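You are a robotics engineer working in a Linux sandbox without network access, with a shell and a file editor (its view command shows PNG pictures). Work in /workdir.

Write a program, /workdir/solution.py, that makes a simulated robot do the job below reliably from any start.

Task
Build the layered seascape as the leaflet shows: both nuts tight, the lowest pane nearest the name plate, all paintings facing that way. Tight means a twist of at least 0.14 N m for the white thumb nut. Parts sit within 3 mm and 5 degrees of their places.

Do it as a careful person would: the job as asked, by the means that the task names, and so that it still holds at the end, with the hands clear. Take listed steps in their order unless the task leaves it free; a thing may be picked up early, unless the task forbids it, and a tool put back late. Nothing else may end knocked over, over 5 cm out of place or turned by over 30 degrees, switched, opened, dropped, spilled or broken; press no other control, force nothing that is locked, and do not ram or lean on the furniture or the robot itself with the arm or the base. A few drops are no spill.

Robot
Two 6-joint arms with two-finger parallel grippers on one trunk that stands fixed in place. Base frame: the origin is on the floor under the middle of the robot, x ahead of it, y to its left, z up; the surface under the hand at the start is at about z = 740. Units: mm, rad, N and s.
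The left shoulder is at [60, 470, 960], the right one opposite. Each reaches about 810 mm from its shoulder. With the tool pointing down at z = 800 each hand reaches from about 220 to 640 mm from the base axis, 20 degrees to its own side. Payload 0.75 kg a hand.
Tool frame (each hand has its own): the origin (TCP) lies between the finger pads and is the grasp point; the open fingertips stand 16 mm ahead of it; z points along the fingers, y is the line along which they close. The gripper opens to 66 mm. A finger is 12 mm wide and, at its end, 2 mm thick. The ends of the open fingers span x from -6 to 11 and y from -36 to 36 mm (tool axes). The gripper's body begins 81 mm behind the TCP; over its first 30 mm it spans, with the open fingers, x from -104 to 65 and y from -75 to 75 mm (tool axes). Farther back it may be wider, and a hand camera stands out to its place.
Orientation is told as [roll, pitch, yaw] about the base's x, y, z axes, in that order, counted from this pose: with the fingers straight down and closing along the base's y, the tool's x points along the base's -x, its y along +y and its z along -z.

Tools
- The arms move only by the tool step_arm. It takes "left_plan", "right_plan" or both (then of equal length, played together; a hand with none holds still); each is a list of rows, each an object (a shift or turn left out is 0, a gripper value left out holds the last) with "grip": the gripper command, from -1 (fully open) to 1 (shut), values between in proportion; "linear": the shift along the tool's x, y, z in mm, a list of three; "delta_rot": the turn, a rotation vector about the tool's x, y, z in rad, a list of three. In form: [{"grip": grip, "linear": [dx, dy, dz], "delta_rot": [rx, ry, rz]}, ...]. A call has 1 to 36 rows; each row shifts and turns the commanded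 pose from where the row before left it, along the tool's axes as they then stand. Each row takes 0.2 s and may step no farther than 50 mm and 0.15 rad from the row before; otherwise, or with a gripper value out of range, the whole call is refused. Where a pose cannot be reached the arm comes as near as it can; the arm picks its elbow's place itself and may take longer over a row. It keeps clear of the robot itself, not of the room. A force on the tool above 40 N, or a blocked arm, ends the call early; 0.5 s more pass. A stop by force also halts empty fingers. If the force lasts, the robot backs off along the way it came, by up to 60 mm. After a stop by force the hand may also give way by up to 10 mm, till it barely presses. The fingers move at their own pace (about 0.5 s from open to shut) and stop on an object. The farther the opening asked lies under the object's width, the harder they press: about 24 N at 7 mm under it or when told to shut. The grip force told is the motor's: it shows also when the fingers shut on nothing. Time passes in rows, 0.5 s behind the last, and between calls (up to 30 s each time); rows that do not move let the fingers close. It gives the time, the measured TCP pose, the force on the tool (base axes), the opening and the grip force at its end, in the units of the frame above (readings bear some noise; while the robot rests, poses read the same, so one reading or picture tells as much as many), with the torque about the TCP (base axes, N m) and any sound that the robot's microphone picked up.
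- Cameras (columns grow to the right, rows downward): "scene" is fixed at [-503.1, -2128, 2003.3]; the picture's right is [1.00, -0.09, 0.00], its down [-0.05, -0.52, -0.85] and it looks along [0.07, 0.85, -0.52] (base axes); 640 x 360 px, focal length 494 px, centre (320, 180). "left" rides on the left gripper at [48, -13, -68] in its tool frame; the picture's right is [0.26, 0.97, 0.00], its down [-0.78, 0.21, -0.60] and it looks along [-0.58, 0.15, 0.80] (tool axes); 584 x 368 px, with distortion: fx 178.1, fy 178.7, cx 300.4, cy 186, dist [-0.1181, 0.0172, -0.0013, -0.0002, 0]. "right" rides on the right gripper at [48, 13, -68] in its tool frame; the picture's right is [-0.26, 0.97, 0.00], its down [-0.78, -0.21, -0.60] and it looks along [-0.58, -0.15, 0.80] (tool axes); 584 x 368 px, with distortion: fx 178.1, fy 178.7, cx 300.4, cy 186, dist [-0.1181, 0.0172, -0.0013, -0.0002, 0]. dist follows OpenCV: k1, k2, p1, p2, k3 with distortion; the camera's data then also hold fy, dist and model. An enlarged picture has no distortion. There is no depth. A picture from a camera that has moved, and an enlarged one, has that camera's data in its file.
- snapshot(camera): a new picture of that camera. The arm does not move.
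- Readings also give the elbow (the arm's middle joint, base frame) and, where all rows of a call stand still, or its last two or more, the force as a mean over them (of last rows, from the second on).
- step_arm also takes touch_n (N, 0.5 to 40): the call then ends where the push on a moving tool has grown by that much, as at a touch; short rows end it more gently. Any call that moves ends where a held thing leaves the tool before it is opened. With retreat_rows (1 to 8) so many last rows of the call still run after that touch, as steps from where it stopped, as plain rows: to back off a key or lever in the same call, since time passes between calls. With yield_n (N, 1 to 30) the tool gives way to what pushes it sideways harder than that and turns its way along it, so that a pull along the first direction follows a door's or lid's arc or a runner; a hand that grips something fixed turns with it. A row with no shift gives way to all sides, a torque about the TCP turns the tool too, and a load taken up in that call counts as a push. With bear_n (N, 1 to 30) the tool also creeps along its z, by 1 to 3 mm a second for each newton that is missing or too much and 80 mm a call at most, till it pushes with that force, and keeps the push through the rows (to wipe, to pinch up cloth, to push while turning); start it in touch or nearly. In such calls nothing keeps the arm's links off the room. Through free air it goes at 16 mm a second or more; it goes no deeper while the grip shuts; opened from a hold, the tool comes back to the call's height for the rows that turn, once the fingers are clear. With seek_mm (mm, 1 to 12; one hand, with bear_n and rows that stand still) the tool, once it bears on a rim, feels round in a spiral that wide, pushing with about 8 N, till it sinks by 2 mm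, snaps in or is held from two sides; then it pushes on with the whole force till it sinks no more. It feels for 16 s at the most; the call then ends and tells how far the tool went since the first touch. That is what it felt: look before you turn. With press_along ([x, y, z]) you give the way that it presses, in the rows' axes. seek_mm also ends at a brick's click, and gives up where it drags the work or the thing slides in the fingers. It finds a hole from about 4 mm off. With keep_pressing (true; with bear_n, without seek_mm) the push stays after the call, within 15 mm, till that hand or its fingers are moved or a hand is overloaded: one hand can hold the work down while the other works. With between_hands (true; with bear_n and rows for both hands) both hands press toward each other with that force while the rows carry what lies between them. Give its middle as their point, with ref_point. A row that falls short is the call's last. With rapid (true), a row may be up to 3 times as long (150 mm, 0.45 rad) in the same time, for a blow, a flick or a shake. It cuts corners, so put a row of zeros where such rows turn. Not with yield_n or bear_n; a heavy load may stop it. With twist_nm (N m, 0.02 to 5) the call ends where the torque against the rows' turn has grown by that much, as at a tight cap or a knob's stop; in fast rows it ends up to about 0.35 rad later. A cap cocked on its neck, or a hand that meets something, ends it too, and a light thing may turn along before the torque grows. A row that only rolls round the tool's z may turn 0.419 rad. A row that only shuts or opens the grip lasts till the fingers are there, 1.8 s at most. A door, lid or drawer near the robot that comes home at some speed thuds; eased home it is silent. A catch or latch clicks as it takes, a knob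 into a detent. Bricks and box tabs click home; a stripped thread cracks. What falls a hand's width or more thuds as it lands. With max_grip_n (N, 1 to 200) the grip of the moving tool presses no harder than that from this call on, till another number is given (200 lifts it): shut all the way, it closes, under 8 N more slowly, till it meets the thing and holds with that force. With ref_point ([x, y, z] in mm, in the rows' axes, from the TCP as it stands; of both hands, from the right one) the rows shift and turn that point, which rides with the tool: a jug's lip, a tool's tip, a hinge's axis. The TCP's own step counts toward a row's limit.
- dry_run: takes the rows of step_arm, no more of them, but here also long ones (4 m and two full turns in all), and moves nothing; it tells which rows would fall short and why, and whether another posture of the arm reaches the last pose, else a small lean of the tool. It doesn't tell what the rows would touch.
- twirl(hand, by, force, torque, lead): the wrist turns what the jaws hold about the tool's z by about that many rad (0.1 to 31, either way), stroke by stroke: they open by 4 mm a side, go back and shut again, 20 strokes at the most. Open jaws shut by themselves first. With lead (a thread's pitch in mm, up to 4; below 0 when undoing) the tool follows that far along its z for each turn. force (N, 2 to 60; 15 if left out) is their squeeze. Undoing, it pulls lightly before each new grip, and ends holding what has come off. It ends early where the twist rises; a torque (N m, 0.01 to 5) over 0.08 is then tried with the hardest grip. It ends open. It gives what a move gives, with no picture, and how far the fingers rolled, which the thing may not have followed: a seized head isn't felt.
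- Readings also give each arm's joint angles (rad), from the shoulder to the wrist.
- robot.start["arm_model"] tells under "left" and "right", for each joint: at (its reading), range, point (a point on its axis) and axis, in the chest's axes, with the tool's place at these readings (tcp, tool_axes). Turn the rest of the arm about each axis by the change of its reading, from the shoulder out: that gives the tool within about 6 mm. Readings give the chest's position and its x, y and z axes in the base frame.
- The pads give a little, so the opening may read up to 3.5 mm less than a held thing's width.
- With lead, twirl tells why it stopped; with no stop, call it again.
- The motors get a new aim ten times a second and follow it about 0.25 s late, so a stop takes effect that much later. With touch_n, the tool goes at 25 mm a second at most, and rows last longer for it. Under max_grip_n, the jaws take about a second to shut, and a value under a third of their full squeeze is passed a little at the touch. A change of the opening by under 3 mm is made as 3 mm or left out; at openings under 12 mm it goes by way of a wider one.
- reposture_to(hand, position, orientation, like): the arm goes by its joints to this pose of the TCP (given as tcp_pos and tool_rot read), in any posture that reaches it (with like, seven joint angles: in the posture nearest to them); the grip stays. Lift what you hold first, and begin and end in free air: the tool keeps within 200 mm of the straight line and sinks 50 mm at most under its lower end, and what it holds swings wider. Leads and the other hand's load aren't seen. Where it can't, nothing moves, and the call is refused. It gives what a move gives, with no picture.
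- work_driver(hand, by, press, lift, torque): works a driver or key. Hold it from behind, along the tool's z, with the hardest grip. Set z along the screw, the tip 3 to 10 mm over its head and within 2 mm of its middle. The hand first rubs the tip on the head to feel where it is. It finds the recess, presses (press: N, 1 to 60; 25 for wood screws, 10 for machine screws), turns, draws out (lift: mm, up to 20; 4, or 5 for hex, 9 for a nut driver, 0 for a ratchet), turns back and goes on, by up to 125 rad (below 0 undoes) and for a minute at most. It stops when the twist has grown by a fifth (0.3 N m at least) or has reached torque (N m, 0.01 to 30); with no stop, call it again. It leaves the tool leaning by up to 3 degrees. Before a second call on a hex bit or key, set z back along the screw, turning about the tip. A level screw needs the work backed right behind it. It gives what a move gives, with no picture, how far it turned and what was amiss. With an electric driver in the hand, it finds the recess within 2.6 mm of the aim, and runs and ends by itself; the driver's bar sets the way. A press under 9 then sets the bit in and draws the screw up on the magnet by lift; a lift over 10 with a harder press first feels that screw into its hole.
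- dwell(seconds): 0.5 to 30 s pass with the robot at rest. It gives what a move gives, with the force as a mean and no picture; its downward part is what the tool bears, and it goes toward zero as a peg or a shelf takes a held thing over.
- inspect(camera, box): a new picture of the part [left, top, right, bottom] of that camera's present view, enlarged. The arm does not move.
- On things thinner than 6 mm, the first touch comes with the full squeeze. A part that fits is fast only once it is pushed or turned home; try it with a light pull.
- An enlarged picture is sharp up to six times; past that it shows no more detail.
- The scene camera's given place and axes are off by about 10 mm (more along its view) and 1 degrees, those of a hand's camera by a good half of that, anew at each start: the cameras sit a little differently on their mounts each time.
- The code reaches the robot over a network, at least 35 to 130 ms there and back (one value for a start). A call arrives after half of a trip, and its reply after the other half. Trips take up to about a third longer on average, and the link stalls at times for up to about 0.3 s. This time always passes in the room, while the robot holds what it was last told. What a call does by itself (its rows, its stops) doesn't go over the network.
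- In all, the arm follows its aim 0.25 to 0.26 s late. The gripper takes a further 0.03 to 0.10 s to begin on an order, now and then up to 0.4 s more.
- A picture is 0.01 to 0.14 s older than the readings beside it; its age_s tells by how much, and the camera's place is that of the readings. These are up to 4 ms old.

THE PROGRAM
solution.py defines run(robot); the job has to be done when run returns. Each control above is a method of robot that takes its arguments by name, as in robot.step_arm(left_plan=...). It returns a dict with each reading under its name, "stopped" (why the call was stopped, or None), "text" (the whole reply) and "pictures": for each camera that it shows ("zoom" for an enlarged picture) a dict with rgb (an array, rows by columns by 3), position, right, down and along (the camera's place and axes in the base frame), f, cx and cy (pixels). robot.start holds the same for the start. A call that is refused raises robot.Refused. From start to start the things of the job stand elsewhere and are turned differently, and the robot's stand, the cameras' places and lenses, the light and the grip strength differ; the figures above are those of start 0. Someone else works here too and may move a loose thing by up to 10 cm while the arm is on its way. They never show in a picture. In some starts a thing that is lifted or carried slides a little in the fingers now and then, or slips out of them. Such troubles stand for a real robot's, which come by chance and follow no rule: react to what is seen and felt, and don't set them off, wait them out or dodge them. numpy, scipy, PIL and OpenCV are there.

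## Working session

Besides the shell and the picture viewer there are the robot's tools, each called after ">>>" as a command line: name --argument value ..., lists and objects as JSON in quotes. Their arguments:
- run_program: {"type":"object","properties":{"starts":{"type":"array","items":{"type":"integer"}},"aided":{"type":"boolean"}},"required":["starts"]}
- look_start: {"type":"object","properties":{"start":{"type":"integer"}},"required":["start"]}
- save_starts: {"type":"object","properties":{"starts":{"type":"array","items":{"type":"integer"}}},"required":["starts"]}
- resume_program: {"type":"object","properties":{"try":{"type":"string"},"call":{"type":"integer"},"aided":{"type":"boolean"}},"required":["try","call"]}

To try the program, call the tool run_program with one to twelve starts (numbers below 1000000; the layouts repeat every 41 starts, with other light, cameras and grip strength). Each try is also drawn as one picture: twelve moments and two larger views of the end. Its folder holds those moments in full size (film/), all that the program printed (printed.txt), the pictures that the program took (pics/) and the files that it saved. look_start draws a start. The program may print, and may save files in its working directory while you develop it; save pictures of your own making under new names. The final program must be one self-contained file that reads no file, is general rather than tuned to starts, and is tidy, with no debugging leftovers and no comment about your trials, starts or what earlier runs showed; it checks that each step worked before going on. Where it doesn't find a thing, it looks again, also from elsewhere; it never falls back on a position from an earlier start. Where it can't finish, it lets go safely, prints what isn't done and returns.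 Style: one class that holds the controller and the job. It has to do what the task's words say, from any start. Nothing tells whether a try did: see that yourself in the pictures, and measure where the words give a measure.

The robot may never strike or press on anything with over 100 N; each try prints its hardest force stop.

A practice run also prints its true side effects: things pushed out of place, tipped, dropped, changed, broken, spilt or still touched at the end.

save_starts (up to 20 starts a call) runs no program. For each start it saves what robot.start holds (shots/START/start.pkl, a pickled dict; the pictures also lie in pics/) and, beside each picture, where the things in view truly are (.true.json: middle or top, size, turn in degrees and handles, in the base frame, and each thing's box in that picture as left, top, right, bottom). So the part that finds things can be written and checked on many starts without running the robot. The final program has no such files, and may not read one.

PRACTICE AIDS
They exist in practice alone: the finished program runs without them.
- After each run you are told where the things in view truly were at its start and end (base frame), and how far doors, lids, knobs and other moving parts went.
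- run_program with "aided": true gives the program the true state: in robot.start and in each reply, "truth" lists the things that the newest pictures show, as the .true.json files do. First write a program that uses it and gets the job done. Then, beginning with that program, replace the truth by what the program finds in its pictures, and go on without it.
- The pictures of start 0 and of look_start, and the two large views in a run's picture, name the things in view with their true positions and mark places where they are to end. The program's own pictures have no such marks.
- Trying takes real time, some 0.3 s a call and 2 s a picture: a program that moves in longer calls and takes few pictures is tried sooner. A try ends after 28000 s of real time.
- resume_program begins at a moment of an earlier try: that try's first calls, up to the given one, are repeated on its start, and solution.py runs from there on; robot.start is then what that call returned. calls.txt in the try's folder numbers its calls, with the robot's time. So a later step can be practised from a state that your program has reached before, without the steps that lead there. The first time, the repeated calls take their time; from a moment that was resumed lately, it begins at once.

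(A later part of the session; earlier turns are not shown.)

>>> run_program --starts '[164,165,166,167,168,169,170,171]' --aided true

```text
start 164: the program ran to its end; ended at 163 s after 95 calls; force stops 0; side effects: none; picture: runs/025_start164/film.png
truly, at the start (base frame, mm): seascape base middle [535.0, 30.0, 778.0], turned -90.0 degrees; light bar middle [388.0, 13.0, 758.0], turned 10.0 degrees; notched rail middle [545.0, 169.0, 763.0], turned 90.0 degrees; notched rail middle [544.0, -144.0, 763.0], turned 91.0 degrees; sand pane middle [405.0, -245.0, 775.0], turned -90.0 degrees; surf pane middle [390.0, 305.0, 781.0], turned -90.0 degrees; wave pane middle [515.0, -245.0, 787.0], turned -90.0 degrees; boat pane middle [475.0, 305.0, 793.0], turned -90.0 degrees; lighthouse pane middle [560.0, 305.0, 799.0], turned -90.0 degrees; hill pane middle [630.0, -265.0, 805.0], turned -90.0 degrees; sunset pane middle [653.0, 325.0, 811.0], turned -90.0 degrees; white thumb nut middle [466.0, -101.0, 759.0], turned 167.0 degrees; seascape board middle [605.0, 30.0, 751.0], turned -90.0 degrees
truly, at the end (base frame, mm): seascape base middle [535.0, 30.0, 778.0], turned -90.0 degrees; light bar middle [388.0, 13.0, 758.0], turned 10.0 degrees; notched rail middle [545.0, 169.0, 763.0], turned 90.0 degrees; notched rail middle [544.0, -144.0, 763.0], turned 91.0 degrees; sand pane middle [424.0, -152.0, 775.0], turned -90.0 degrees; surf pane middle [390.0, 305.0, 781.0], turned -90.0 degrees; wave pane middle [515.0, -245.0, 787.0], turned -90.0 degrees; boat pane middle [475.0, 305.0, 793.0], turned -90.0 degrees; lighthouse pane middle [560.0, 305.0, 799.0], turned -90.0 degrees; hill pane middle [630.0, -265.0, 805.0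], turned -90.0 degrees; sunset pane middle [653.0, 325.0, 811.0], turned -90.0 degrees; white thumb nut middle [466.0, -101.0, 759.0], turned 167.0 degrees; white thumb nut middle [422.0, 285.0, 759.0], turned -178.0 degrees; seascape board middle [605.0, 30.0, 751.0], turned -90.0 degrees; blue glass block middle [625.0, 478.0, 751.0], turned 75.0 degrees; seascape leaflet middle [777.0, 30.0, 883.0], turned -90.0 degrees

start 165: the program ran to its end; ended at 210 s after 128 calls; force stops 0; side effects: none; picture: runs/025_start165/film.png
truly, at the start (base frame, mm): seascape base middle [535.0, 24.0, 778.0], turned -89.0 degrees; light bar middle [390.0, 34.0, 758.0], turned 7.0 degrees; notched rail middle [523.0, 177.0, 763.0], turned -110.0 degrees; notched rail middle [547.0, -115.0, 763.0], turned -89.0 degrees; sand pane middle [409.0, -253.0, 775.0], turned -89.0 degrees; surf pane middle [386.0, 297.0, 781.0], turned -89.0 degrees; wave pane middle [519.0, -251.0, 787.0], turned -89.0 degrees; boat pane middle [471.0, 298.0, 793.0], turned -89.0 degrees; lighthouse pane middle [556.0, 299.0, 799.0], turned -89.0 degrees; hill pane middle [634.0, -270.0, 805.0], turned -89.0 degrees; sunset pane middle [648.0, 321.0, 811.0], turned -89.0 degrees; white thumb nut middle [467.0, -219.0, 759.0], turned -22.0 degrees; white thumb nut middle [339.0, 254.0, 759.0], turned 17.0 degrees
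truly, at the end (base frame, mm): seascape base middle [535.0, 24.0, 778.0], turned -89.0 degrees; light bar middle [390.0, 34.0, 758.0], turned 7.0 degrees; notched rail middle [523.0, 177.0, 763.0], turned -110.0 degrees; notched rail middle [547.0, -115.0, 763.0], turned -89.0 degrees; sand pane middle [354.0, -478.0, 765.0], turned 179.0 degrees; surf pane middle [372.0, 489.0, 742.0], turned 179.0 degrees; wave pane middle [558.0, -252.0, 759.0], turned -90.0 degrees; boat pane middle [512.0, 224.0, 775.0], turned -87.0 degrees; lighthouse pane middle [556.0, 299.0, 799.0], turned -89.0 degrees; hill pane middle [634.0, -270.0, 805.0], turned -89.0 degrees; sunset pane middle [648.0, 321.0, 811.0], turned -89.0 degrees; white thumb nut middle [467.0, -219.0, 759.0], turned -22.0 degrees; white thumb nut middle [339.0, 254.0, 759.0], turned 17.0 degrees; seascape board middle [605.0, 25.0, 751.0], turned -89.0 degrees; blue glass block middle [625.0, 478.0, 751.0], turned 75.0 degrees; seascape leaflet middle [777.0, 27.0, 883.0], turned -89.0 degrees

start 166: the program ran to its end; ended at 222 s after 128 calls; force stops 0; side effects: none; picture: runs/025_start166/film.png
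truly, at the start (base frame, mm): seascape base middle [477.0, 42.0, 778.0], turned -90.0 degrees; light bar middle [327.0, 42.0, 758.0], turned 0.0 degrees; notched rail middle [487.0, 182.0, 763.0], turned 90.0 degrees; notched rail middle [488.0, -97.0, 763.0], turned -90.0 degrees; sand pane middle [348.0, -233.0, 775.0], turned -90.0 degrees; surf pane middle [332.0, 317.0, 781.0], turned -90.0 degrees; wave pane middle [458.0, -233.0, 787.0], turned -90.0 degrees; boat pane middle [417.0, 317.0, 793.0], turned -90.0 degrees; lighthouse pane middle [502.0, 317.0, 799.0], turned -90.0 degrees; hill pane middle [573.0, -252.0, 805.0], turned -90.0 degrees; sunset pane middle [594.0, 338.0, 811.0], turned -90.0 degrees; white thumb nut middle [284.0, 162.0, 759.0], turned 100.0 degrees; white thumb nut middle [469.0, 320.0, 759.0], turned -176.0 degrees; seascape board middle [547.0, 42.0, 751.0], turned -90.0 degrees
truly, at the end (base frame, mm): seascape base middle [477.0, 42.0, 778.0], turned -90.0 degrees; light bar middle [327.0, 42.0, 758.0], turned 0.0 degrees; notched rail middle [487.0, 182.0, 763.0], turned 90.0 degrees; notched rail middle [488.0, -97.0, 763.0], turned -90.0 degrees; sand pane middle [342.0, -460.0, 765.0], turned 179.0 degrees; surf pane middle [348.0, 577.0, 742.0], turned 0.0 degrees; wave pane middle [494.0, -391.0, 748.0], turned 90.0 degrees; boat pane middle [439.0, 543.0, 783.0], turned 0.0 degrees; lighthouse pane middle [534.0, 311.0, 764.0], turned -90.0 degrees; hill pane middle [627.0, -255.0, 759.0], turned -90.0 degrees; sunset pane middle [597.0, 338.0, 811.0], turned -90.0 degrees; white thumb nut middle [284.0, 162.0, 759.0], turned 100.0 degrees; white thumb nut middle [469.0, 320.0, 759.0], turned -176.0 degrees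; blue glass block middle [575.0, 528.0, 751.0], turned 75.0 degrees; blue glass block middle [658.0, 527.0, 751.0], turned -100.0 degrees; seascape leaflet middle [719.0, 43.0, 883.0], turned -90.0 degrees

start 167: the program ran to its end; ended at 223 s after 127 calls; force stops 0; side effects: none; picture: runs/025_start167/film.png
truly, at the start (base frame, mm): seascape base middle [475.0, 32.0, 778.0], turned -90.0 degrees; light bar middle [298.0, -63.0, 758.0], turned 6.0 degrees; notched rail middle [484.0, 171.0, 763.0], turned 90.0 degrees; notched rail middle [486.0, -108.0, 763.0], turned -90.0 degrees; sand pane middle [347.0, -244.0, 775.0], turned -90.0 degrees; surf pane middle [329.0, 306.0, 781.0], turned -90.0 degrees; wave pane middle [457.0, -243.0, 787.0], turned -90.0 degrees; boat pane middle [414.0, 306.0, 793.0], turned -90.0 degrees; lighthouse pane middle [499.0, 307.0, 799.0], turned -90.0 degrees; hill pane middle [572.0, -263.0, 805.0], turned -90.0 degrees; sunset pane middle [591.0, 327.0, 811.0], turned -90.0 degrees; white thumb nut middle [346.0, -72.0, 759.0], turned 39.0 degrees; white thumb nut middle [351.0, 220.0, 759.0], turned -175.0 degrees; seascape board middle [545.0, 32.0, 751.0], turned -90.0 degrees; seascape leaflet middle [717.0, 33.0, 883.0], turned -90.0 degrees
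truly, at the end (base frame, mm): seascape base middle [475.0, 32.0, 778.0], turned -90.0 degrees; light bar middle [298.0, -63.0, 758.0], turned 6.0 degrees; notched rail middle [484.0, 171.0, 763.0], turned 90.0 degrees; notched rail middle [486.0, -108.0, 763.0], turned -90.0 degrees; sand pane middle [326.0, -467.0, 765.0], turned 0.0 degrees; surf pane middle [340.0, 564.0, 742.0], turned 0.0 degrees; wave pane middle [508.0, -509.0, 763.0], turned 84.0 degrees; boat pane middle [418.0, 567.0, 746.0], turned 5.0 degrees; lighthouse pane middle [494.0, 474.0, 742.0], turned -170.0 degrees; hill pane middle [460.0, -435.0, 752.0], turned 4.0 degrees; sunset pane middle [664.0, 330.0, 752.0], turned -90.0 degrees; white thumb nut middle [346.0, -72.0, 759.0], turned 39.0 degrees; white thumb nut middle [351.0, 220.0, 759.0], turned -175.0 degrees; teal t-shirt middle [474.0, -576.0, 763.0], its own corners (two of the hem, then the upper outer ends) [[395.0, -549.0, 742.0], [460.0, -603.0, 743.0], [461.0, -659.0, 741.0], [420.0, -481.0, 741.0]], the middle of its top edge [573.0, -597.0, 751.0], 18% lying open; blue glass block middle [575.0, 528.0, 751.0], turned 75.0 degrees; seascape leaflet middle [717.0, 33.0, 883.0], turned -90.0 degrees

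start 168: the program ran to its end; ended at 135 s after 78 calls; force stops 0; side effects: none; picture: runs/025_start168/film.png
truly, at the start (base frame, mm): seascape base middle [531.0, 26.0, 778.0], turned -91.0 degrees; light bar middle [370.0, 65.0, 758.0], turned -152.0 degrees; notched rail middle [543.0, 165.0, 763.0], turned 89.0 degrees; notched rail middle [539.0, -113.0, 763.0], turned -91.0 degrees; sand pane middle [396.0, -246.0, 775.0], turned -91.0 degrees; surf pane middle [391.0, 304.0, 781.0], turned -91.0 degrees; wave pane middle [506.0, -248.0, 787.0], turned -91.0 degrees; boat pane middle [476.0, 302.0, 793.0], turned -91.0 degrees; lighthouse pane middle [561.0, 301.0, 799.0], turned -91.0 degrees; hill pane middle [621.0, -270.0, 805.0], turned -91.0 degrees; sunset pane middle [654.0, 319.0, 811.0], turned -91.0 degrees; white thumb nut middle [459.0, -197.0, 759.0], turned 127.0 degrees; white thumb nut middle [420.0, 204.0, 759.0], turned 76.0 degrees; seascape board middle [601.0, 25.0, 751.0], turned -91.0 degrees
truly, at the end (base frame, mm): seascape base middle [531.0, 26.0, 778.0], turned -91.0 degrees; light bar middle [370.0, 65.0, 758.0], turned -152.0 degrees; notched rail middle [543.0, 165.0, 763.0], turned 89.0 degrees; notched rail middle [539.0, -113.0, 763.0], turned -91.0 degrees; sand pane middle [398.0, -250.0, 775.0], turned -91.0 degrees; surf pane middle [391.0, 304.0, 781.0], turned -91.0 degrees; wave pane middle [506.0, -248.0, 787.0], turned -91.0 degrees; boat pane middle [476.0, 302.0, 793.0], turned -91.0 degrees; lighthouse pane middle [561.0, 301.0, 799.0], turned -91.0 degrees; hill pane middle [621.0, -270.0, 805.0], turned -91.0 degrees; sunset pane middle [654.0, 319.0, 811.0], turned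 -91.0 degrees; white thumb nut middle [459.0, -197.0, 759.0], turned 127.0 degrees; white thumb nut middle [420.0, 204.0, 759.0], turned 76.0 degrees; blue glass block middle [625.0, 478.0, 751.0], turned 75.0 degrees; blue glass block middle [708.0, 478.0, 751.0], turned -100.0 degrees; white glass block middle [798.0, 483.0, 751.0], turned -105.0 degrees
Traceback (most recent call last):
  File "solution.py", line 923, in drive
    arrived = self.play(hand, rows + [{}], aims[-1])
  File "solution.py", line 897, in play
    raise LookupError(f"the {arm.held.name} has left the fingers")
LookupError: the sand pane has left the fingers

start 169: the program ran to its end; ended at 210 s after 128 calls; force stops 0; side effects: none; picture: runs/025_start169/film.png
truly, at the start (base frame, mm): seascape base middle [535.0, 13.0, 778.0], turned -89.0 degrees; light bar middle [376.0, -80.0, 758.0], turned -164.0 degrees; notched rail middle [478.0, 180.0, 763.0], turned 85.0 degrees; notched rail middle [548.0, -126.0, 763.0], turned -89.0 degrees; sand pane middle [410.0, -264.0, 775.0], turned -89.0 degrees; surf pane middle [386.0, 285.0, 781.0], turned -89.0 degrees; wave pane middle [520.0, -263.0, 787.0], turned -89.0 degrees; boat pane middle [470.0, 287.0, 793.0], turned -89.0 degrees; lighthouse pane middle [555.0, 288.0, 799.0], turned -89.0 degrees; hill pane middle [635.0, -281.0, 805.0], turned -89.0 degrees; sunset pane middle [648.0, 310.0, 811.0], turned -89.0 degrees; white thumb nut middle [343.0, 210.0, 759.0], turned 65.0 degrees; seascape board middle [605.0, 14.0, 751.0], turned -89.0 degrees; teal t-shirt middle [523.0, -620.0, 770.0], its own corners (two of the hem, then the upper outer ends) [[446.0, -599.0, 742.0], [512.0, -649.0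, 745.0], [511.0, -706.0, 741.0], [468.0, -531.0, 741.0]], the middle of its top edge [622.0, -645.0, 749.0], 18% lying open
truly, at the end (base frame, mm): seascape base middle [535.0, 13.0, 778.0], turned -89.0 degrees; light bar middle [376.0, -80.0, 758.0], turned -164.0 degrees; notched rail middle [478.0, 180.0, 763.0], turned 85.0 degrees; notched rail middle [548.0, -126.0, 763.0], turned -89.0 degrees; sand pane middle [349.0, -489.0, 765.0], turned -179.0 degrees; surf pane middle [362.0, 510.0, 771.0], turned 180.0 degrees; wave pane middle [501.0, -184.0, 802.0], turned -89.0 degrees; boat pane middle [510.0, 289.0, 764.0], turned -89.0 degrees; lighthouse pane middle [555.0, 288.0, 799.0], turned -89.0 degrees; hill pane middle [635.0, -281.0, 805.0], turned -89.0 degrees; sunset pane middle [648.0, 310.0, 811.0], turned -89.0 degrees; white thumb nut middle [343.0, 210.0, 759.0], turned 65.0 degrees; blue glass block middle [625.0, 478.0, 751.0], turned 75.0 degrees; seascape board middle [605.0, 14.0, 751.0], turned -89.0 degrees; blue glass block middle [708.0, 477.0, 751.0], turned -100.0 degrees; green glass block middle [622.0, 593.0, 751.0], turned -15.0 degrees

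start 170: the program ran to its end; ended at 220 s after 127 calls; force stops 0; side effects: none; picture: runs/025_start170/film.png
truly, at the start (base frame, mm): seascape base middle [507.0, 31.0, 778.0], turned -86.0 degrees; light bar middle [327.0, 125.0, 758.0], turned -168.0 degrees; notched rail middle [507.0, 170.0, 763.0], turned 94.0 degrees; notched rail middle [486.0, -116.0, 763.0], turned -74.0 degrees; sand pane middle [398.0, -253.0, 775.0], turned -86.0 degrees; surf pane middle [343.0, 294.0, 781.0], turned -86.0 degrees; wave pane middle [508.0, -245.0, 787.0], turned -86.0 degrees; boat pane middle [428.0, 301.0, 793.0], turned -86.0 degrees; lighthouse pane middle [512.0, 307.0, 799.0], turned -86.0 degrees; hill pane middle [624.0, -257.0, 805.0], turned -86.0 degrees; sunset pane middle [603.0, 333.0, 811.0], turned -86.0 degrees; white thumb nut middle [347.0, -164.0, 759.0], turned -152.0 degrees; white thumb nut middle [308.0, 258.0, 759.0], turned -45.0 degrees; seascape board middle [577.0, 36.0, 751.0], turned -86.0 degrees; seascape leaflet middle [748.0, 48.0, 883.0], turned -86.0 degrees
truly, at the end (base frame, mm): seascape base middle [507.0, 31.0, 778.0], turned -86.0 degrees; light bar middle [327.0, 125.0, 758.0], turned -168.0 degrees; notched rail middle [507.0, 170.0, 763.0], turned 94.0 degrees; notched rail middle [486.0, -116.0, 763.0], turned -74.0 degrees; sand pane middle [338.0, -510.0, 744.0], turned 179.0 degrees; surf pane middle [337.0, 554.0, 742.0], turned -179.0 degrees; wave pane middle [461.0, -469.0, 752.0], turned -174.0 degrees; boat pane middle [431.0, 475.0, 742.0], turned -178.0 degrees; lighthouse pane middle [510.0, 298.0, 799.0], turned -86.0 degrees; hill pane middle [605.0, -225.0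, 805.0], turned -86.0 degrees; sunset pane middle [603.0, 333.0, 811.0], turned -86.0 degrees; white thumb nut middle [347.0, -164.0, 759.0], turned -152.0 degrees; white thumb nut middle [308.0, 258.0, 759.0], turned -45.0 degrees; blue glass block middle [575.0, 528.0, 751.0], turned 75.0 degrees; blue glass block middle [658.0, 527.0, 751.0], turned -100.0 degrees; teal t-shirt middle [474.0, -571.0, 767.0], its own corners (two of the hem, then the upper outer ends) [[396.0, -550.0, 742.0], [462.0, -599.0, 744.0], [461.0, -656.0, 741.0], [422.0, -481.0, 741.0]], the middle of its top edge [572.0, -595.0, 749.0], 17% lying open

start 171: the program ran to its end; ended at 228 s after 129 calls; force stops 0; side effects: none; picture: runs/025_start171/film.png
truly, at the start (base frame, mm): seascape base middle [527.0, 27.0, 778.0], turned -89.0 degrees; light bar middle [388.0, 6.0, 758.0], turned -175.0 degrees; notched rail middle [535.0, 167.0, 763.0], turned 91.0 degrees; notched rail middle [540.0, -112.0, 763.0], turned -89.0 degrees; sand pane middle [402.0, -250.0, 775.0], turned -89.0 degrees; surf pane middle [377.0, 300.0, 781.0], turned -89.0 degrees; wave pane middle [512.0, -248.0, 787.0], turned -89.0 degrees; boat pane middle [462.0, 301.0, 793.0], turned -89.0 degrees; lighthouse pane middle [547.0, 303.0, 799.0], turned -89.0 degrees; hill pane middle [627.0, -266.0, 805.0], turned -89.0 degrees; sunset pane middle [639.0, 324.0, 811.0], turned -89.0 degrees; white thumb nut middle [338.0, -171.0, 759.0], turned -34.0 degrees; white thumb nut middle [331.0, 280.0, 759.0], turned 159.0 degrees
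truly, at the end (base frame, mm): seascape base middle [527.0, 27.0, 778.0], turned -89.0 degrees; light bar middle [388.0, 6.0, 758.0], turned -175.0 degrees; notched rail middle [535.0, 167.0, 763.0], turned 91.0 degrees; notched rail middle [540.0, -112.0, 763.0], turned -89.0 degrees; sand pane middle [353.0, -473.0, 765.0], turned 1.0 degrees; surf pane middle [356.0, 562.0, 742.0], turned 0.0 degrees; wave pane middle [505.0, -531.0, 757.0], turned 93.0 degrees; boat pane middle [424.0, 479.0, 742.0], turned 0.0 degrees; lighthouse pane middle [489.0, 526.0, 789.0], turned 1.0 degrees; hill pane middle [503.0, -482.0, 756.0], turned -41.0 degrees; sunset pane middle [702.0, 326.0, 759.0], turned -89.0 degrees; white thumb nut middle [338.0, -171.0, 759.0], turned -34.0 degrees; white thumb nut middle [331.0, 280.0, 759.0], turned 159.0 degrees; teal t-shirt middle [524.0, -624.0, 764.0], its own corners (two of the hem, then the upper outer ends) [[444.0, -601.0, 742.0], [511.0, -654.0, 743.0], [512.0, -711.0, 741.0], [470.0, -532.0, 741.0]], the middle of its top edge [622.0, -646.0, 750.0], 18% lying open; blue glass block middle [625.0, 478.0, 751.0], turned 75.0 degrees; blue glass block middle [708.0, 477.0, 751.0], turned -100.0 degrees
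```

```bash
cd /workdir && wc -l src/*.py && cat src/g_skill.py src/z_run.py
```

```text
  177 src/a_geom.py
  367 src/b_shapes.py
  315 src/c_core.py
  223 src/d_motion.py
  165 src/e_find.py
  114 src/f_plan.py
  438 src/g_skill.py
    4 src/z_run.py
 1803 total

    # ------------------------------------------------------------ handling

    def unrest(self, thing):
        """Covariance of a move that the thing may have made unseen."""
        if isinstance(thing.carrier, str):
            return spread_about(move(-PINCH) @ thing.pose, SLIP)
        if thing.carrier is None:
            return resting(thing.pose, 1.5, 0.015)
        return IN_HOLDER if thing.carrier is self.board else IN_SEAT

    def check(self, view, thing):
        return self.see(view, thing, self.unrest(thing))

    def holding(self, hand, thing):
        return thing.width - 4.2 < self.opening(hand) < thing.width + 3

    def take_hold(self, thing, plan):
        """Shuts the fingers on the thing in the planned grasp; false if it isn't where it was or the grasp fails."""
        hand, planned = plan.hand, self.frame(thing)
        over = move(HOVER * Z) @ planned @ plan.grasp
        self.make_room(hand, over)
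        self.sync(hand)
        if not self.travel(hand, over, grip=grip_for(plan.opening)):
            return False
        view = self.photograph(hand)
        self.see_fingers(view)
        if thing.carrier is not None:
            self.see(view, thing.carrier)
        if not self.check(view, thing):
            self.locate(thing)
            return False
        if norm((self.frame(thing) - planned)[:3, 3]) > 8:
            return False
        goal = self.frame(thing) @ plan.grasp
        self.glide(hand, [move(HOVER * Z) @ goal, move(21 * Z) @ goal], pace=0.5)
        if self.glide(hand, [move(9 * Z) @ goal], pace=0.4) and self.lower(hand, goal):
            self.grip(hand, 0)
            if self.holding(hand, thing):
                return True
        self.arms[hand].failed.append(goal)
        self.let_go(hand, thing)
        self.locate(thing)
        return False

    def let_go(self, hand, thing):
        """Opens the fingers and lifts them off the thing."""
        self.arms[hand].held = None
        self.grip(hand, thing.width + SPREAD)
        self.glide(hand, [within_reach(hand, move(HOVER * Z) @ self.tool(hand))], pace=0.6)

    def pick(self, thing, plan):
        """Takes the thing up; false if it isn't where it was."""
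        hand = plan.hand
        if not self.take_hold(thing, plan):
            return False
        found = twist(inv(self.tool(hand)) @ self.frame(thing) @ plan.grasp) * [0, 1, 0, 1, 0, 1]
        thing.origin, thing.grasp = (thing.carrier, thing.pose), plan.grasp
        self.put(thing, hand, untwist(found) @ inv(plan.grasp), 0)
        self.doubt(thing, 0.25 * self.unrest(thing))
        self.arms[hand].held = thing
        self.glide(hand, [move(HOVER * Z) @ self.tool(hand)], pace=0.4)
        return True

    def release(self, hand, thing, carrier, M):
        """Lets go of the thing, which is at M in this carrier's frame."""
        self.let_go(hand, thing)
        self.put(thing, carrier, M, 0)
        self.doubt(thing, self.unrest(thing))

    def recover(self, hand, thing, seat=None):
        """Finds a thing that has slipped out of the fingers, first in its holder or seat if it was over that."""
        M = self.frame(thing)
        places = [(None, flat(*M[:2, 3], yaw_of(M))), thing.origin] + ([] if seat is None else [(self.base, seat)])
        near = [place for place in places if norm((self.frame(place[0]) @ place[1] - M)[:2, 3]) < 15]
        self.release(hand, thing, *near[-1])
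        self.locate(thing)

    def set_down(self, hand, carrier, M):
        """Stands the held thing at M in this carrier's frame."""
        def tool(height):
            return move(height * Z) @ self.frame(carrier) @ M @ inv(thing.pose)
        thing = self.arms[hand].held
        self.make_room(hand, tool(0))
        self.travel(hand, tool(26))
        view = self.photograph(hand)
        if carrier is not None:
            self.see(view, carrier)
        self.check(view, thing)
        self.glide(hand, [tool(14)], pace=0.4)
        if not self.lower(hand, tool(-0.5)):
            self.lower(hand, tool(-0.5), (1, 4))
        self.release(hand, thing, carrier, M)
        if not self.check(self.photograph(hand), thing):
            self.locate(thing)

    def tool_for(self, thing, M):
        """The tool's pose that brings the held thing to M in the base's frame."""
        return self.frame(self.base) @ M @ inv(thing.pose)

    def post_watcher(self, hand):
        """Sets the other hand where it sees the face of the held pane, which this hand sees only edge on."""
        pane = self.arms[hand].held
        toward = self.base.pose[:3, :3] @ (1, 0.7 * SIDE[hand], -0.8)
        swept = np.vstack([self.around(OTHER[hand]) + self.base.pose[:3, :3] @ (-12, y, 0) for y in (-60, 0, 60)])
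        found = self.lookout(carry(self.frame(pane), 1.4 * pane.shape.middle), 220, toward, swept)
        if found is not None:
            self.travel(*found, grip=-1)

    def watch(self, hand, thing, motion):
        """Looks at the base and at the thing over it or in it; tells of each whether it is there."""
        views = [self.photograph(hand)]
        if thing.kind == "pane":
            points = np.vstack([carry(self.frame(part), part.shape.corners) for part in (thing, self.base)])
            views.insert(0, self.photograph(OTHER[hand], points))
        return self.see_in(views, self.base, self.unrest(self.base)), self.see_in(views, thing, motion)

    def astray(self, thing, M):
        """How far the thing's corners are from where they would be at M in the base's frame."""
        corners = thing.shape.corners
        return carry(inv(self.frame(self.base) @ M) @ self.frame(thing), corners) - corners

    def approach(self, hand, M):
        """Brings the held thing to M, just over the base, with the base in sight."""
        thing = self.arms[hand].held
        for _ in range(3):
            over = self.tool_for(thing, move(16 * Z) @ M)
            arriving = norm((over - self.tool(hand))[:2, 3]) > 45
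            if arriving:
                self.make_room(hand, over)
            self.travel(hand, over)
            if arriving and thing.kind == "pane":
                self.post_watcher(hand)
            if self.watch(hand, thing, self.unrest(thing))[0]:
                break
            self.locate(self.base)
        self.glide(hand, [self.tool_for(thing, move(7 * Z) @ M)], pace=0.4)
        self.watch(hand, thing, self.unrest(thing))
        self.glide(hand, [self.tool_for(thing, M)], pace=0.4)

    def easiest_way(self, hand, seat):
        """The way in that suits the arm; if the thing has turned in the fingers, the one that turns it back."""
        thing = self.arms[hand].held
        ways = seat @ ways_in(thing)
        tools = self.tool_for(thing, ways[:, 0])
        turned = norm(twist(inv(self.frame(self.base) @ seat @ thing.grasp) @ tools)[:, :3], axis=1)
        return ways[np.argmin(np.minimum(self.effort(hand, tools), 50) + stretch(hand, tools) / 100
                              + 2 * tools[:, 2, 2] + 12 * turned)]

    def insert(self, hand, seat):
        """Takes the held thing into its seat. Where it stands on something instead, tries a little aside.

        What holds fast as it is lifted for the next try is in.
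        """
        thing = self.arms[hand].held
        for number, radius in enumerate((0, 0, 0, 1.5, 1.5, 1.5, 2.5, 2.5, 2.5)):
            aside = move(radius * carry(spin(Z, 2.4 * number), X))
            way = aside @ self.easiest_way(hand, seat)
            self.approach(hand, way[0])
            for step, row in zip(way[1:], thing.way[1:]):
                goal = self.tool_for(thing, step)
                if not (self.lower(hand, goal, row[5:]) or self.lower(hand, goal, (3, 4))):
                    break
            if self.entered(hand, seat):
                return True
            here = self.tool(hand)
            lifted = move((self.tool_for(thing, move(8 * Z) @ way[0]) - here)[2, 3] * Z) @ here
            self.glide(hand, [lifted], pace=0.4, free=False)
            if (lifted - self.tool(hand))[2, 3] > 6:
                self.glide(hand, [here], pace=0.4, free=False)
                return True
        return False

    def entered(self, hand, seat):
        """Looks whether the held thing is well down in its seat."""
        thing = self.arms[hand].held
        self.watch(hand, thing, self.unrest(thing))
        return self.astray(thing, seat)[:, 2].max() < thing.short and (thing.kind != "nut" or self.start_thread(hand))

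    def start_thread(self, hand):
        """Gives the held nut its first turn; true if the stud then holds it against a push from the side."""
        self.roll(hand, STROKE)
        turned, base = self.tool(hand), self.frame(self.base)
        self.glide(hand, [move(-2 * Z) @ turned @ move(9 * Y)], pace=0.4, free=False)
        self.check(self.photograph(hand), self.base)
        gone = inv(self.frame(self.base)) @ self.tool(hand) - inv(base) @ turned
        self.glide(hand, [turned], pace=0.4, free=False)
        return norm(gone[:2, 3]) < 4.5

    def review(self, hand, thing):
        """Looks at a thing just left in the base."""
        if not all(self.watch(hand, thing, ASKEW)):
            self.locate(thing)

    def sits(self, thing, seat, above=0):
        """Whether the thing is in this seat, or at most so far above it."""
        astray = self.astray(thing, seat)
        astray[:, 2] -= np.clip(astray[:, 2].mean(), 0, above)
        return thing.carrier is self.base and norm(astray.mean(0)) < 2.2 + above / 3 and abs(astray).max() < 4 + above / 3

    def straddle(self, hand, nut):
        """Centres the open fingers round a nut on its stud, wound back for a stroke."""
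        def goal(height=0):
            M = self.frame(self.base) @ move(nut.pose[:3, 3] + (20 + height) * Z)
            return M @ self.wound_back(hand, M @ DOWN) @ DOWN @ move(-2.5 * X)
        for _ in range(4):
            if norm((self.tool(hand) - goal())[:3, 3]) > 25:
                self.make_room(hand, goal())
                self.travel(hand, goal(HOVER), grip=grip_for(nut.width + 11))
            view = self.photograph(hand)
            self.see_fingers(view)
            if not self.check(view, self.base):
                self.let_go(hand, nut)
                self.locate(self.base)
                continue
            if norm((self.tool(hand) - goal())[:3, 3]) < 2.4:
                return
            self.glide(hand, [move((goal(14) - self.tool(hand))[2, 3] * Z) @ self.tool(hand), goal(14)], pace=0.5)
            self.glide(hand, [goal(6)], pace=0.4)
            self.lower(hand, goal())

    def screw(self, nut, seat):
        """Runs the started nut down its stud, stroke by stroke; true once it is tight on the rail."""
        at = self.frame(self.base) @ seat[None]
        hand = min(SIDE, key=lambda hand: (self.efforts(hand, nut, at) + upright_only(nut)).min())
        free = min(FREE_RUN - 2 * STROKE, 2 * pi * (self.astray(nut, seat)[:, 2].mean() + 1))
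        self.put(nut, self.base, seat, 0)
        tight, misses = False, 0
        for _ in range(10):
            self.straddle(hand, nut)
            quick = np.clip(free, 0, 2 * STROKE)
            self.roll(hand, quick - STROKE, 0)
            free -= quick
            misses = 0 if self.holding(hand, nut) else misses + 1
            tight = self.tighten(hand, nut, quick - STROKE)
            if tight or misses == 2:
                break
            self.roll(hand, -STROKE, nut.width + 11)
        self.release(hand, nut, self.base, seat)
        self.review(hand, nut)
        return tight and self.sits(nut, seat, 1)

    def tighten(self, hand, nut, roll):
        """Turns the nut on by small steps; true once it resists with well over the twist asked or the pads slip."""
        twists = [0] * 5
        while roll < STROKE - 0.01 and self.holding(hand, nut):
            roll += 0.08 if twists[-1] > 0.8 * NUT_TWIST else 0.2
            self.roll(hand, roll)
            twists.append(self.twist_felt(hand))
            if min(twists[-2:]) > 1.7 * NUT_TWIST or min(twists[-5:]) > 0.8 * NUT_TWIST < max(twists[-5:]) - 0.08:
                return True
        return False

    def drag(self, goal):
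        """Slides the base to this place and then turns it there, holding it by the light bar."""
        base = self.base
        for _ in range(8):
            shift = (goal - base.pose)[:3, 3] * [1, 1, 0]
            turn = np.clip(wrap(yaw_of(goal) - yaw_of(base.pose)), -2.4, 2.4)
            plan = self.plan(base, None, upright_only(base), (base, self.bar))
            sliding = norm(shift) > 14 or abs(turn) > 0.25 and plan.cost == np.inf
            if sliding:
                plan = self.plan(base, move([shift]) @ base.pose, 0, (base, self.bar))
            if plan.cost == np.inf or not sliding and abs(turn) <= 0.25:
                return
            hand = plan.hand
            if not sliding and abs(self.roll_at(hand, base.pose @ plan.grasp) - turn / 2) > pi / 2:
                plan.grasp = spin(Z, pi) @ plan.grasp
            if not self.take_hold(base, plan):
                continue
            start, tool = base.pose, self.tool(hand)
            if sliding:
                shares = 0.1, 1 + 10 / max(norm(shift), 10)
                self.glide(hand, [move(shift * share - 3 * Z) @ tool for share in shares], pace=0.3, free=False)
            else:
                self.roll(hand, self.roll_at(hand, tool) - turn - 0.25 * np.sign(turn), pace=0.25)
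            M = self.tool(hand) @ inv(tool) @ start
            base.pose = flat(*M[:2, 3], yaw_of(M))
            self.let_go(hand, base)
            view = self.photograph(hand)
            if not self.match(base, [view], [start, *line(start, base.pose, 9)], 3, 0.04):
                self.locate(base)
                view = self.photograph(hand)
            if not self.see(view, self.bar, ASKEW):
                self.locate(self.bar)
            self.mount(self.bar, BAR_SEATS)

    def make_way(self, thing):
        """Slides a pane outward in its holder, if that lets a hand get at the thing much better."""
        best = Record(cost=min(self.plan(thing).cost, 60) - 3, pane=None)
        for pane, (x, y) in zip(self.panes, HOLDERS):
            rest = pane.pose
            if pane.carrier is self.board and norm((self.frame(pane) - self.frame(thing))[:2, 3]) < 130:
                others = KDTree(self.obstacles(pane, self.board))
                for shift in (45, 70) if best.cost > 2 else ():
                    goal = pane.pose = flat(x, y + shift * np.sign(y), -pi / 2, 0)
                    cost = self.plan(thing).cost + shift / 30
                    if cost < best.cost and others.query(carry(self.frame(pane), pane.shape.cloud))[0].min() > 2:
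                        best = Record(cost=cost, pane=pane, goal=goal)
                    pane.pose = rest
        if best.pane is None:
            return False
        pane, goal = best.pane, best.goal
        plan = self.plan(pane, self.frame(self.board) @ goal[None])
        if plan.cost < np.inf and self.take_hold(pane, plan):
            shift = (self.frame(self.board) @ goal - self.frame(pane))[:3, 3]
            self.glide(plan.hand, [move(shift + Z) @ self.tool(plan.hand)], pace=0.2, free=False)
            self.release(plan.hand, pane, self.board, goal)
            if not self.check(self.photograph(plan.hand), pane):
                self.locate(pane)
        return plan.cost < np.inf

    # ------------------------------------------------------------ the job

    def stage(self, thing, goals, extra=0, avoid=np.empty((0, 3))):
        """Moves the thing about the felt till one grasp takes it to one of the goals; gives that plan."""
        for _ in range(8):
            in_the_way = (norm((avoid - self.frame(thing)[:3, 3])[:, :2], axis=1) < 26).any()
            plan = Record(cost=np.inf) if in_the_way else self.plan(thing, goals, extra)
            if thing.carrier is not None or plan.cost < 7:
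                break
            if self.make_way(thing):
                continue
            relay = self.relay(thing, goals, extra, avoid)
            if plan.cost <= relay.cost + 3:
                break
            try:
                if self.pick(thing, relay):
                    self.set_down(relay.hand, None, relay.place)
            except LookupError:
                self.recover(relay.hand, thing)
        if plan.cost == np.inf:
            raise RuntimeError(f"no hand can take the {thing.name} to its place")
        return plan

    def mount(self, thing, seats):
        """Puts a part into one of these seats; takes it anew if it slips from the fingers or sits badly.

        A nut is only started on its stud.
        """
        is_nut = thing.kind == "nut"
        for _ in range(10):
            if any(self.sits(thing, seat, 6 * is_nut) for seat in seats):
                return
            plan = self.stage(thing, self.frame(self.base) @ seats, upright_only(thing) if is_nut else 0)
            hand, seat = plan.hand, seats[plan.goal]
            left_at = move(5.5 * is_nut * Z) @ seat
            try:
                if not self.pick(thing, plan):
                    continue
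                if is_nut:
                    seat = seat @ self.wound_back(hand, self.tool_for(thing, seat))
                if self.insert(hand, seat):
                    self.release(hand, thing, self.base, left_at)
                    self.review(hand, thing)
                else:
                    self.set_down(hand, *thing.origin)
            except LookupError:
                self.recover(hand, thing, left_at)
        raise RuntimeError(f"the {thing.name} doesn't go into its place")

    def share_out(self, pair, seats):
        """Pairs two like parts with the two sides of the base, so that each has an easy way."""
        def cost(thing, side):
            here, goals = self.frame(thing), seats(side)
            return min(self.onward(thing, here[None], goals)[0], 10) + norm((goals[0] - here)[:2, 3]) / 50
        sides = min(((1, -1), (-1, 1)), key=lambda sides: sum(map(cost, pair, sides)))
        return list(zip(pair, sides))

    def find_all(self):
        for _ in range(3):
            views = self.survey()
            if self.find_base(views) and self.find_board(views):
                break
        else:
            raise RuntimeError("the base and its board can't be found")
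        for thing in [self.bar, *self.rails, *self.nuts]:
            self.search(thing, views)
        self.find_name_plate()

    def fit_rails(self):
        for rail, side in self.share_out(self.rails, lambda side: self.base.pose @ rail_seat(side)[None]):
            self.mount(rail, rail_seat(side)[None])
            self.base.shape, rail.pose = joined(self.base.shape, rail.shape, rail_seat(side)), None
            self.base.least_share = rail.least_share

    def bring_base_near(self):
        """Clears the nuts out of the base's way, each to its side, and slides the base to where the hands reach it."""
        way, poses = self.way_home(), []
        for start, goal in itertools.pairwise(way):
            moved = move((goal - start)[:3, 3]) @ start
            poses += [start, *line(start, moved), *line(moved, goal)]
        swept = carry(np.array(poses), cloud(box(-92, 92, -92, 92, 0, 0), 15)).reshape(-1, 3)
        for nut, side in self.share_out(self.nuts, lambda side: way[-1] @ nut_seats(side)):
            self.stage(nut, way[-1] @ nut_seats(side), upright_only(nut), swept)
        for goal in way[1:]:
            self.drag(goal)

    def fit_nuts(self):
        for nut, side in self.share_out(self.nuts, lambda side: self.base.pose @ nut_seats(side)):
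            seats = nut_seats(side)
            for _ in range(4):
                self.mount(nut, seats)
                if self.screw(nut, min(seats, key=lambda seat: norm(seat - nut.pose))):
                    break
            else:
                raise RuntimeError("a nut doesn't get tight")

    def give_up(self):
        """Stands what is held back where it came from."""
        for hand, arm in self.arms.items():
            thing = arm.held
            if thing is not None:
                    self.set_down(hand, *thing.origin)
                arm.held = None
            self.grip(hand, 66)

    def build(self):
        """The steps of the leaflet, in their order."""
        steps = [("finding the parts", self.find_all),
                 ("the light bar", functools.partial(self.mount, self.bar, BAR_SEATS)),
                 ("the rails", self.fit_rails),
                 ("bringing the base within reach", self.bring_base_near),
                 ("the nuts", self.fit_nuts)]
        steps += [("the " + pane.name, functools.partial(self.mount, pane, pane_seat(number)[None]))
                  for number, pane in enumerate(self.panes)]
        for number, (_, step) in enumerate(steps):
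            try:
                step()
            except Exception as trouble:
                print(f"Stopped: {trouble}. Not done: {', '.join(name for name, _ in steps[number:])}.")
                self.give_up()
                break
        else:
            print("The seascape is built.")
        for hand in SIDE:
            self.withdraw(hand)


def run(robot):
    SeascapeBuilder(robot).build()
```

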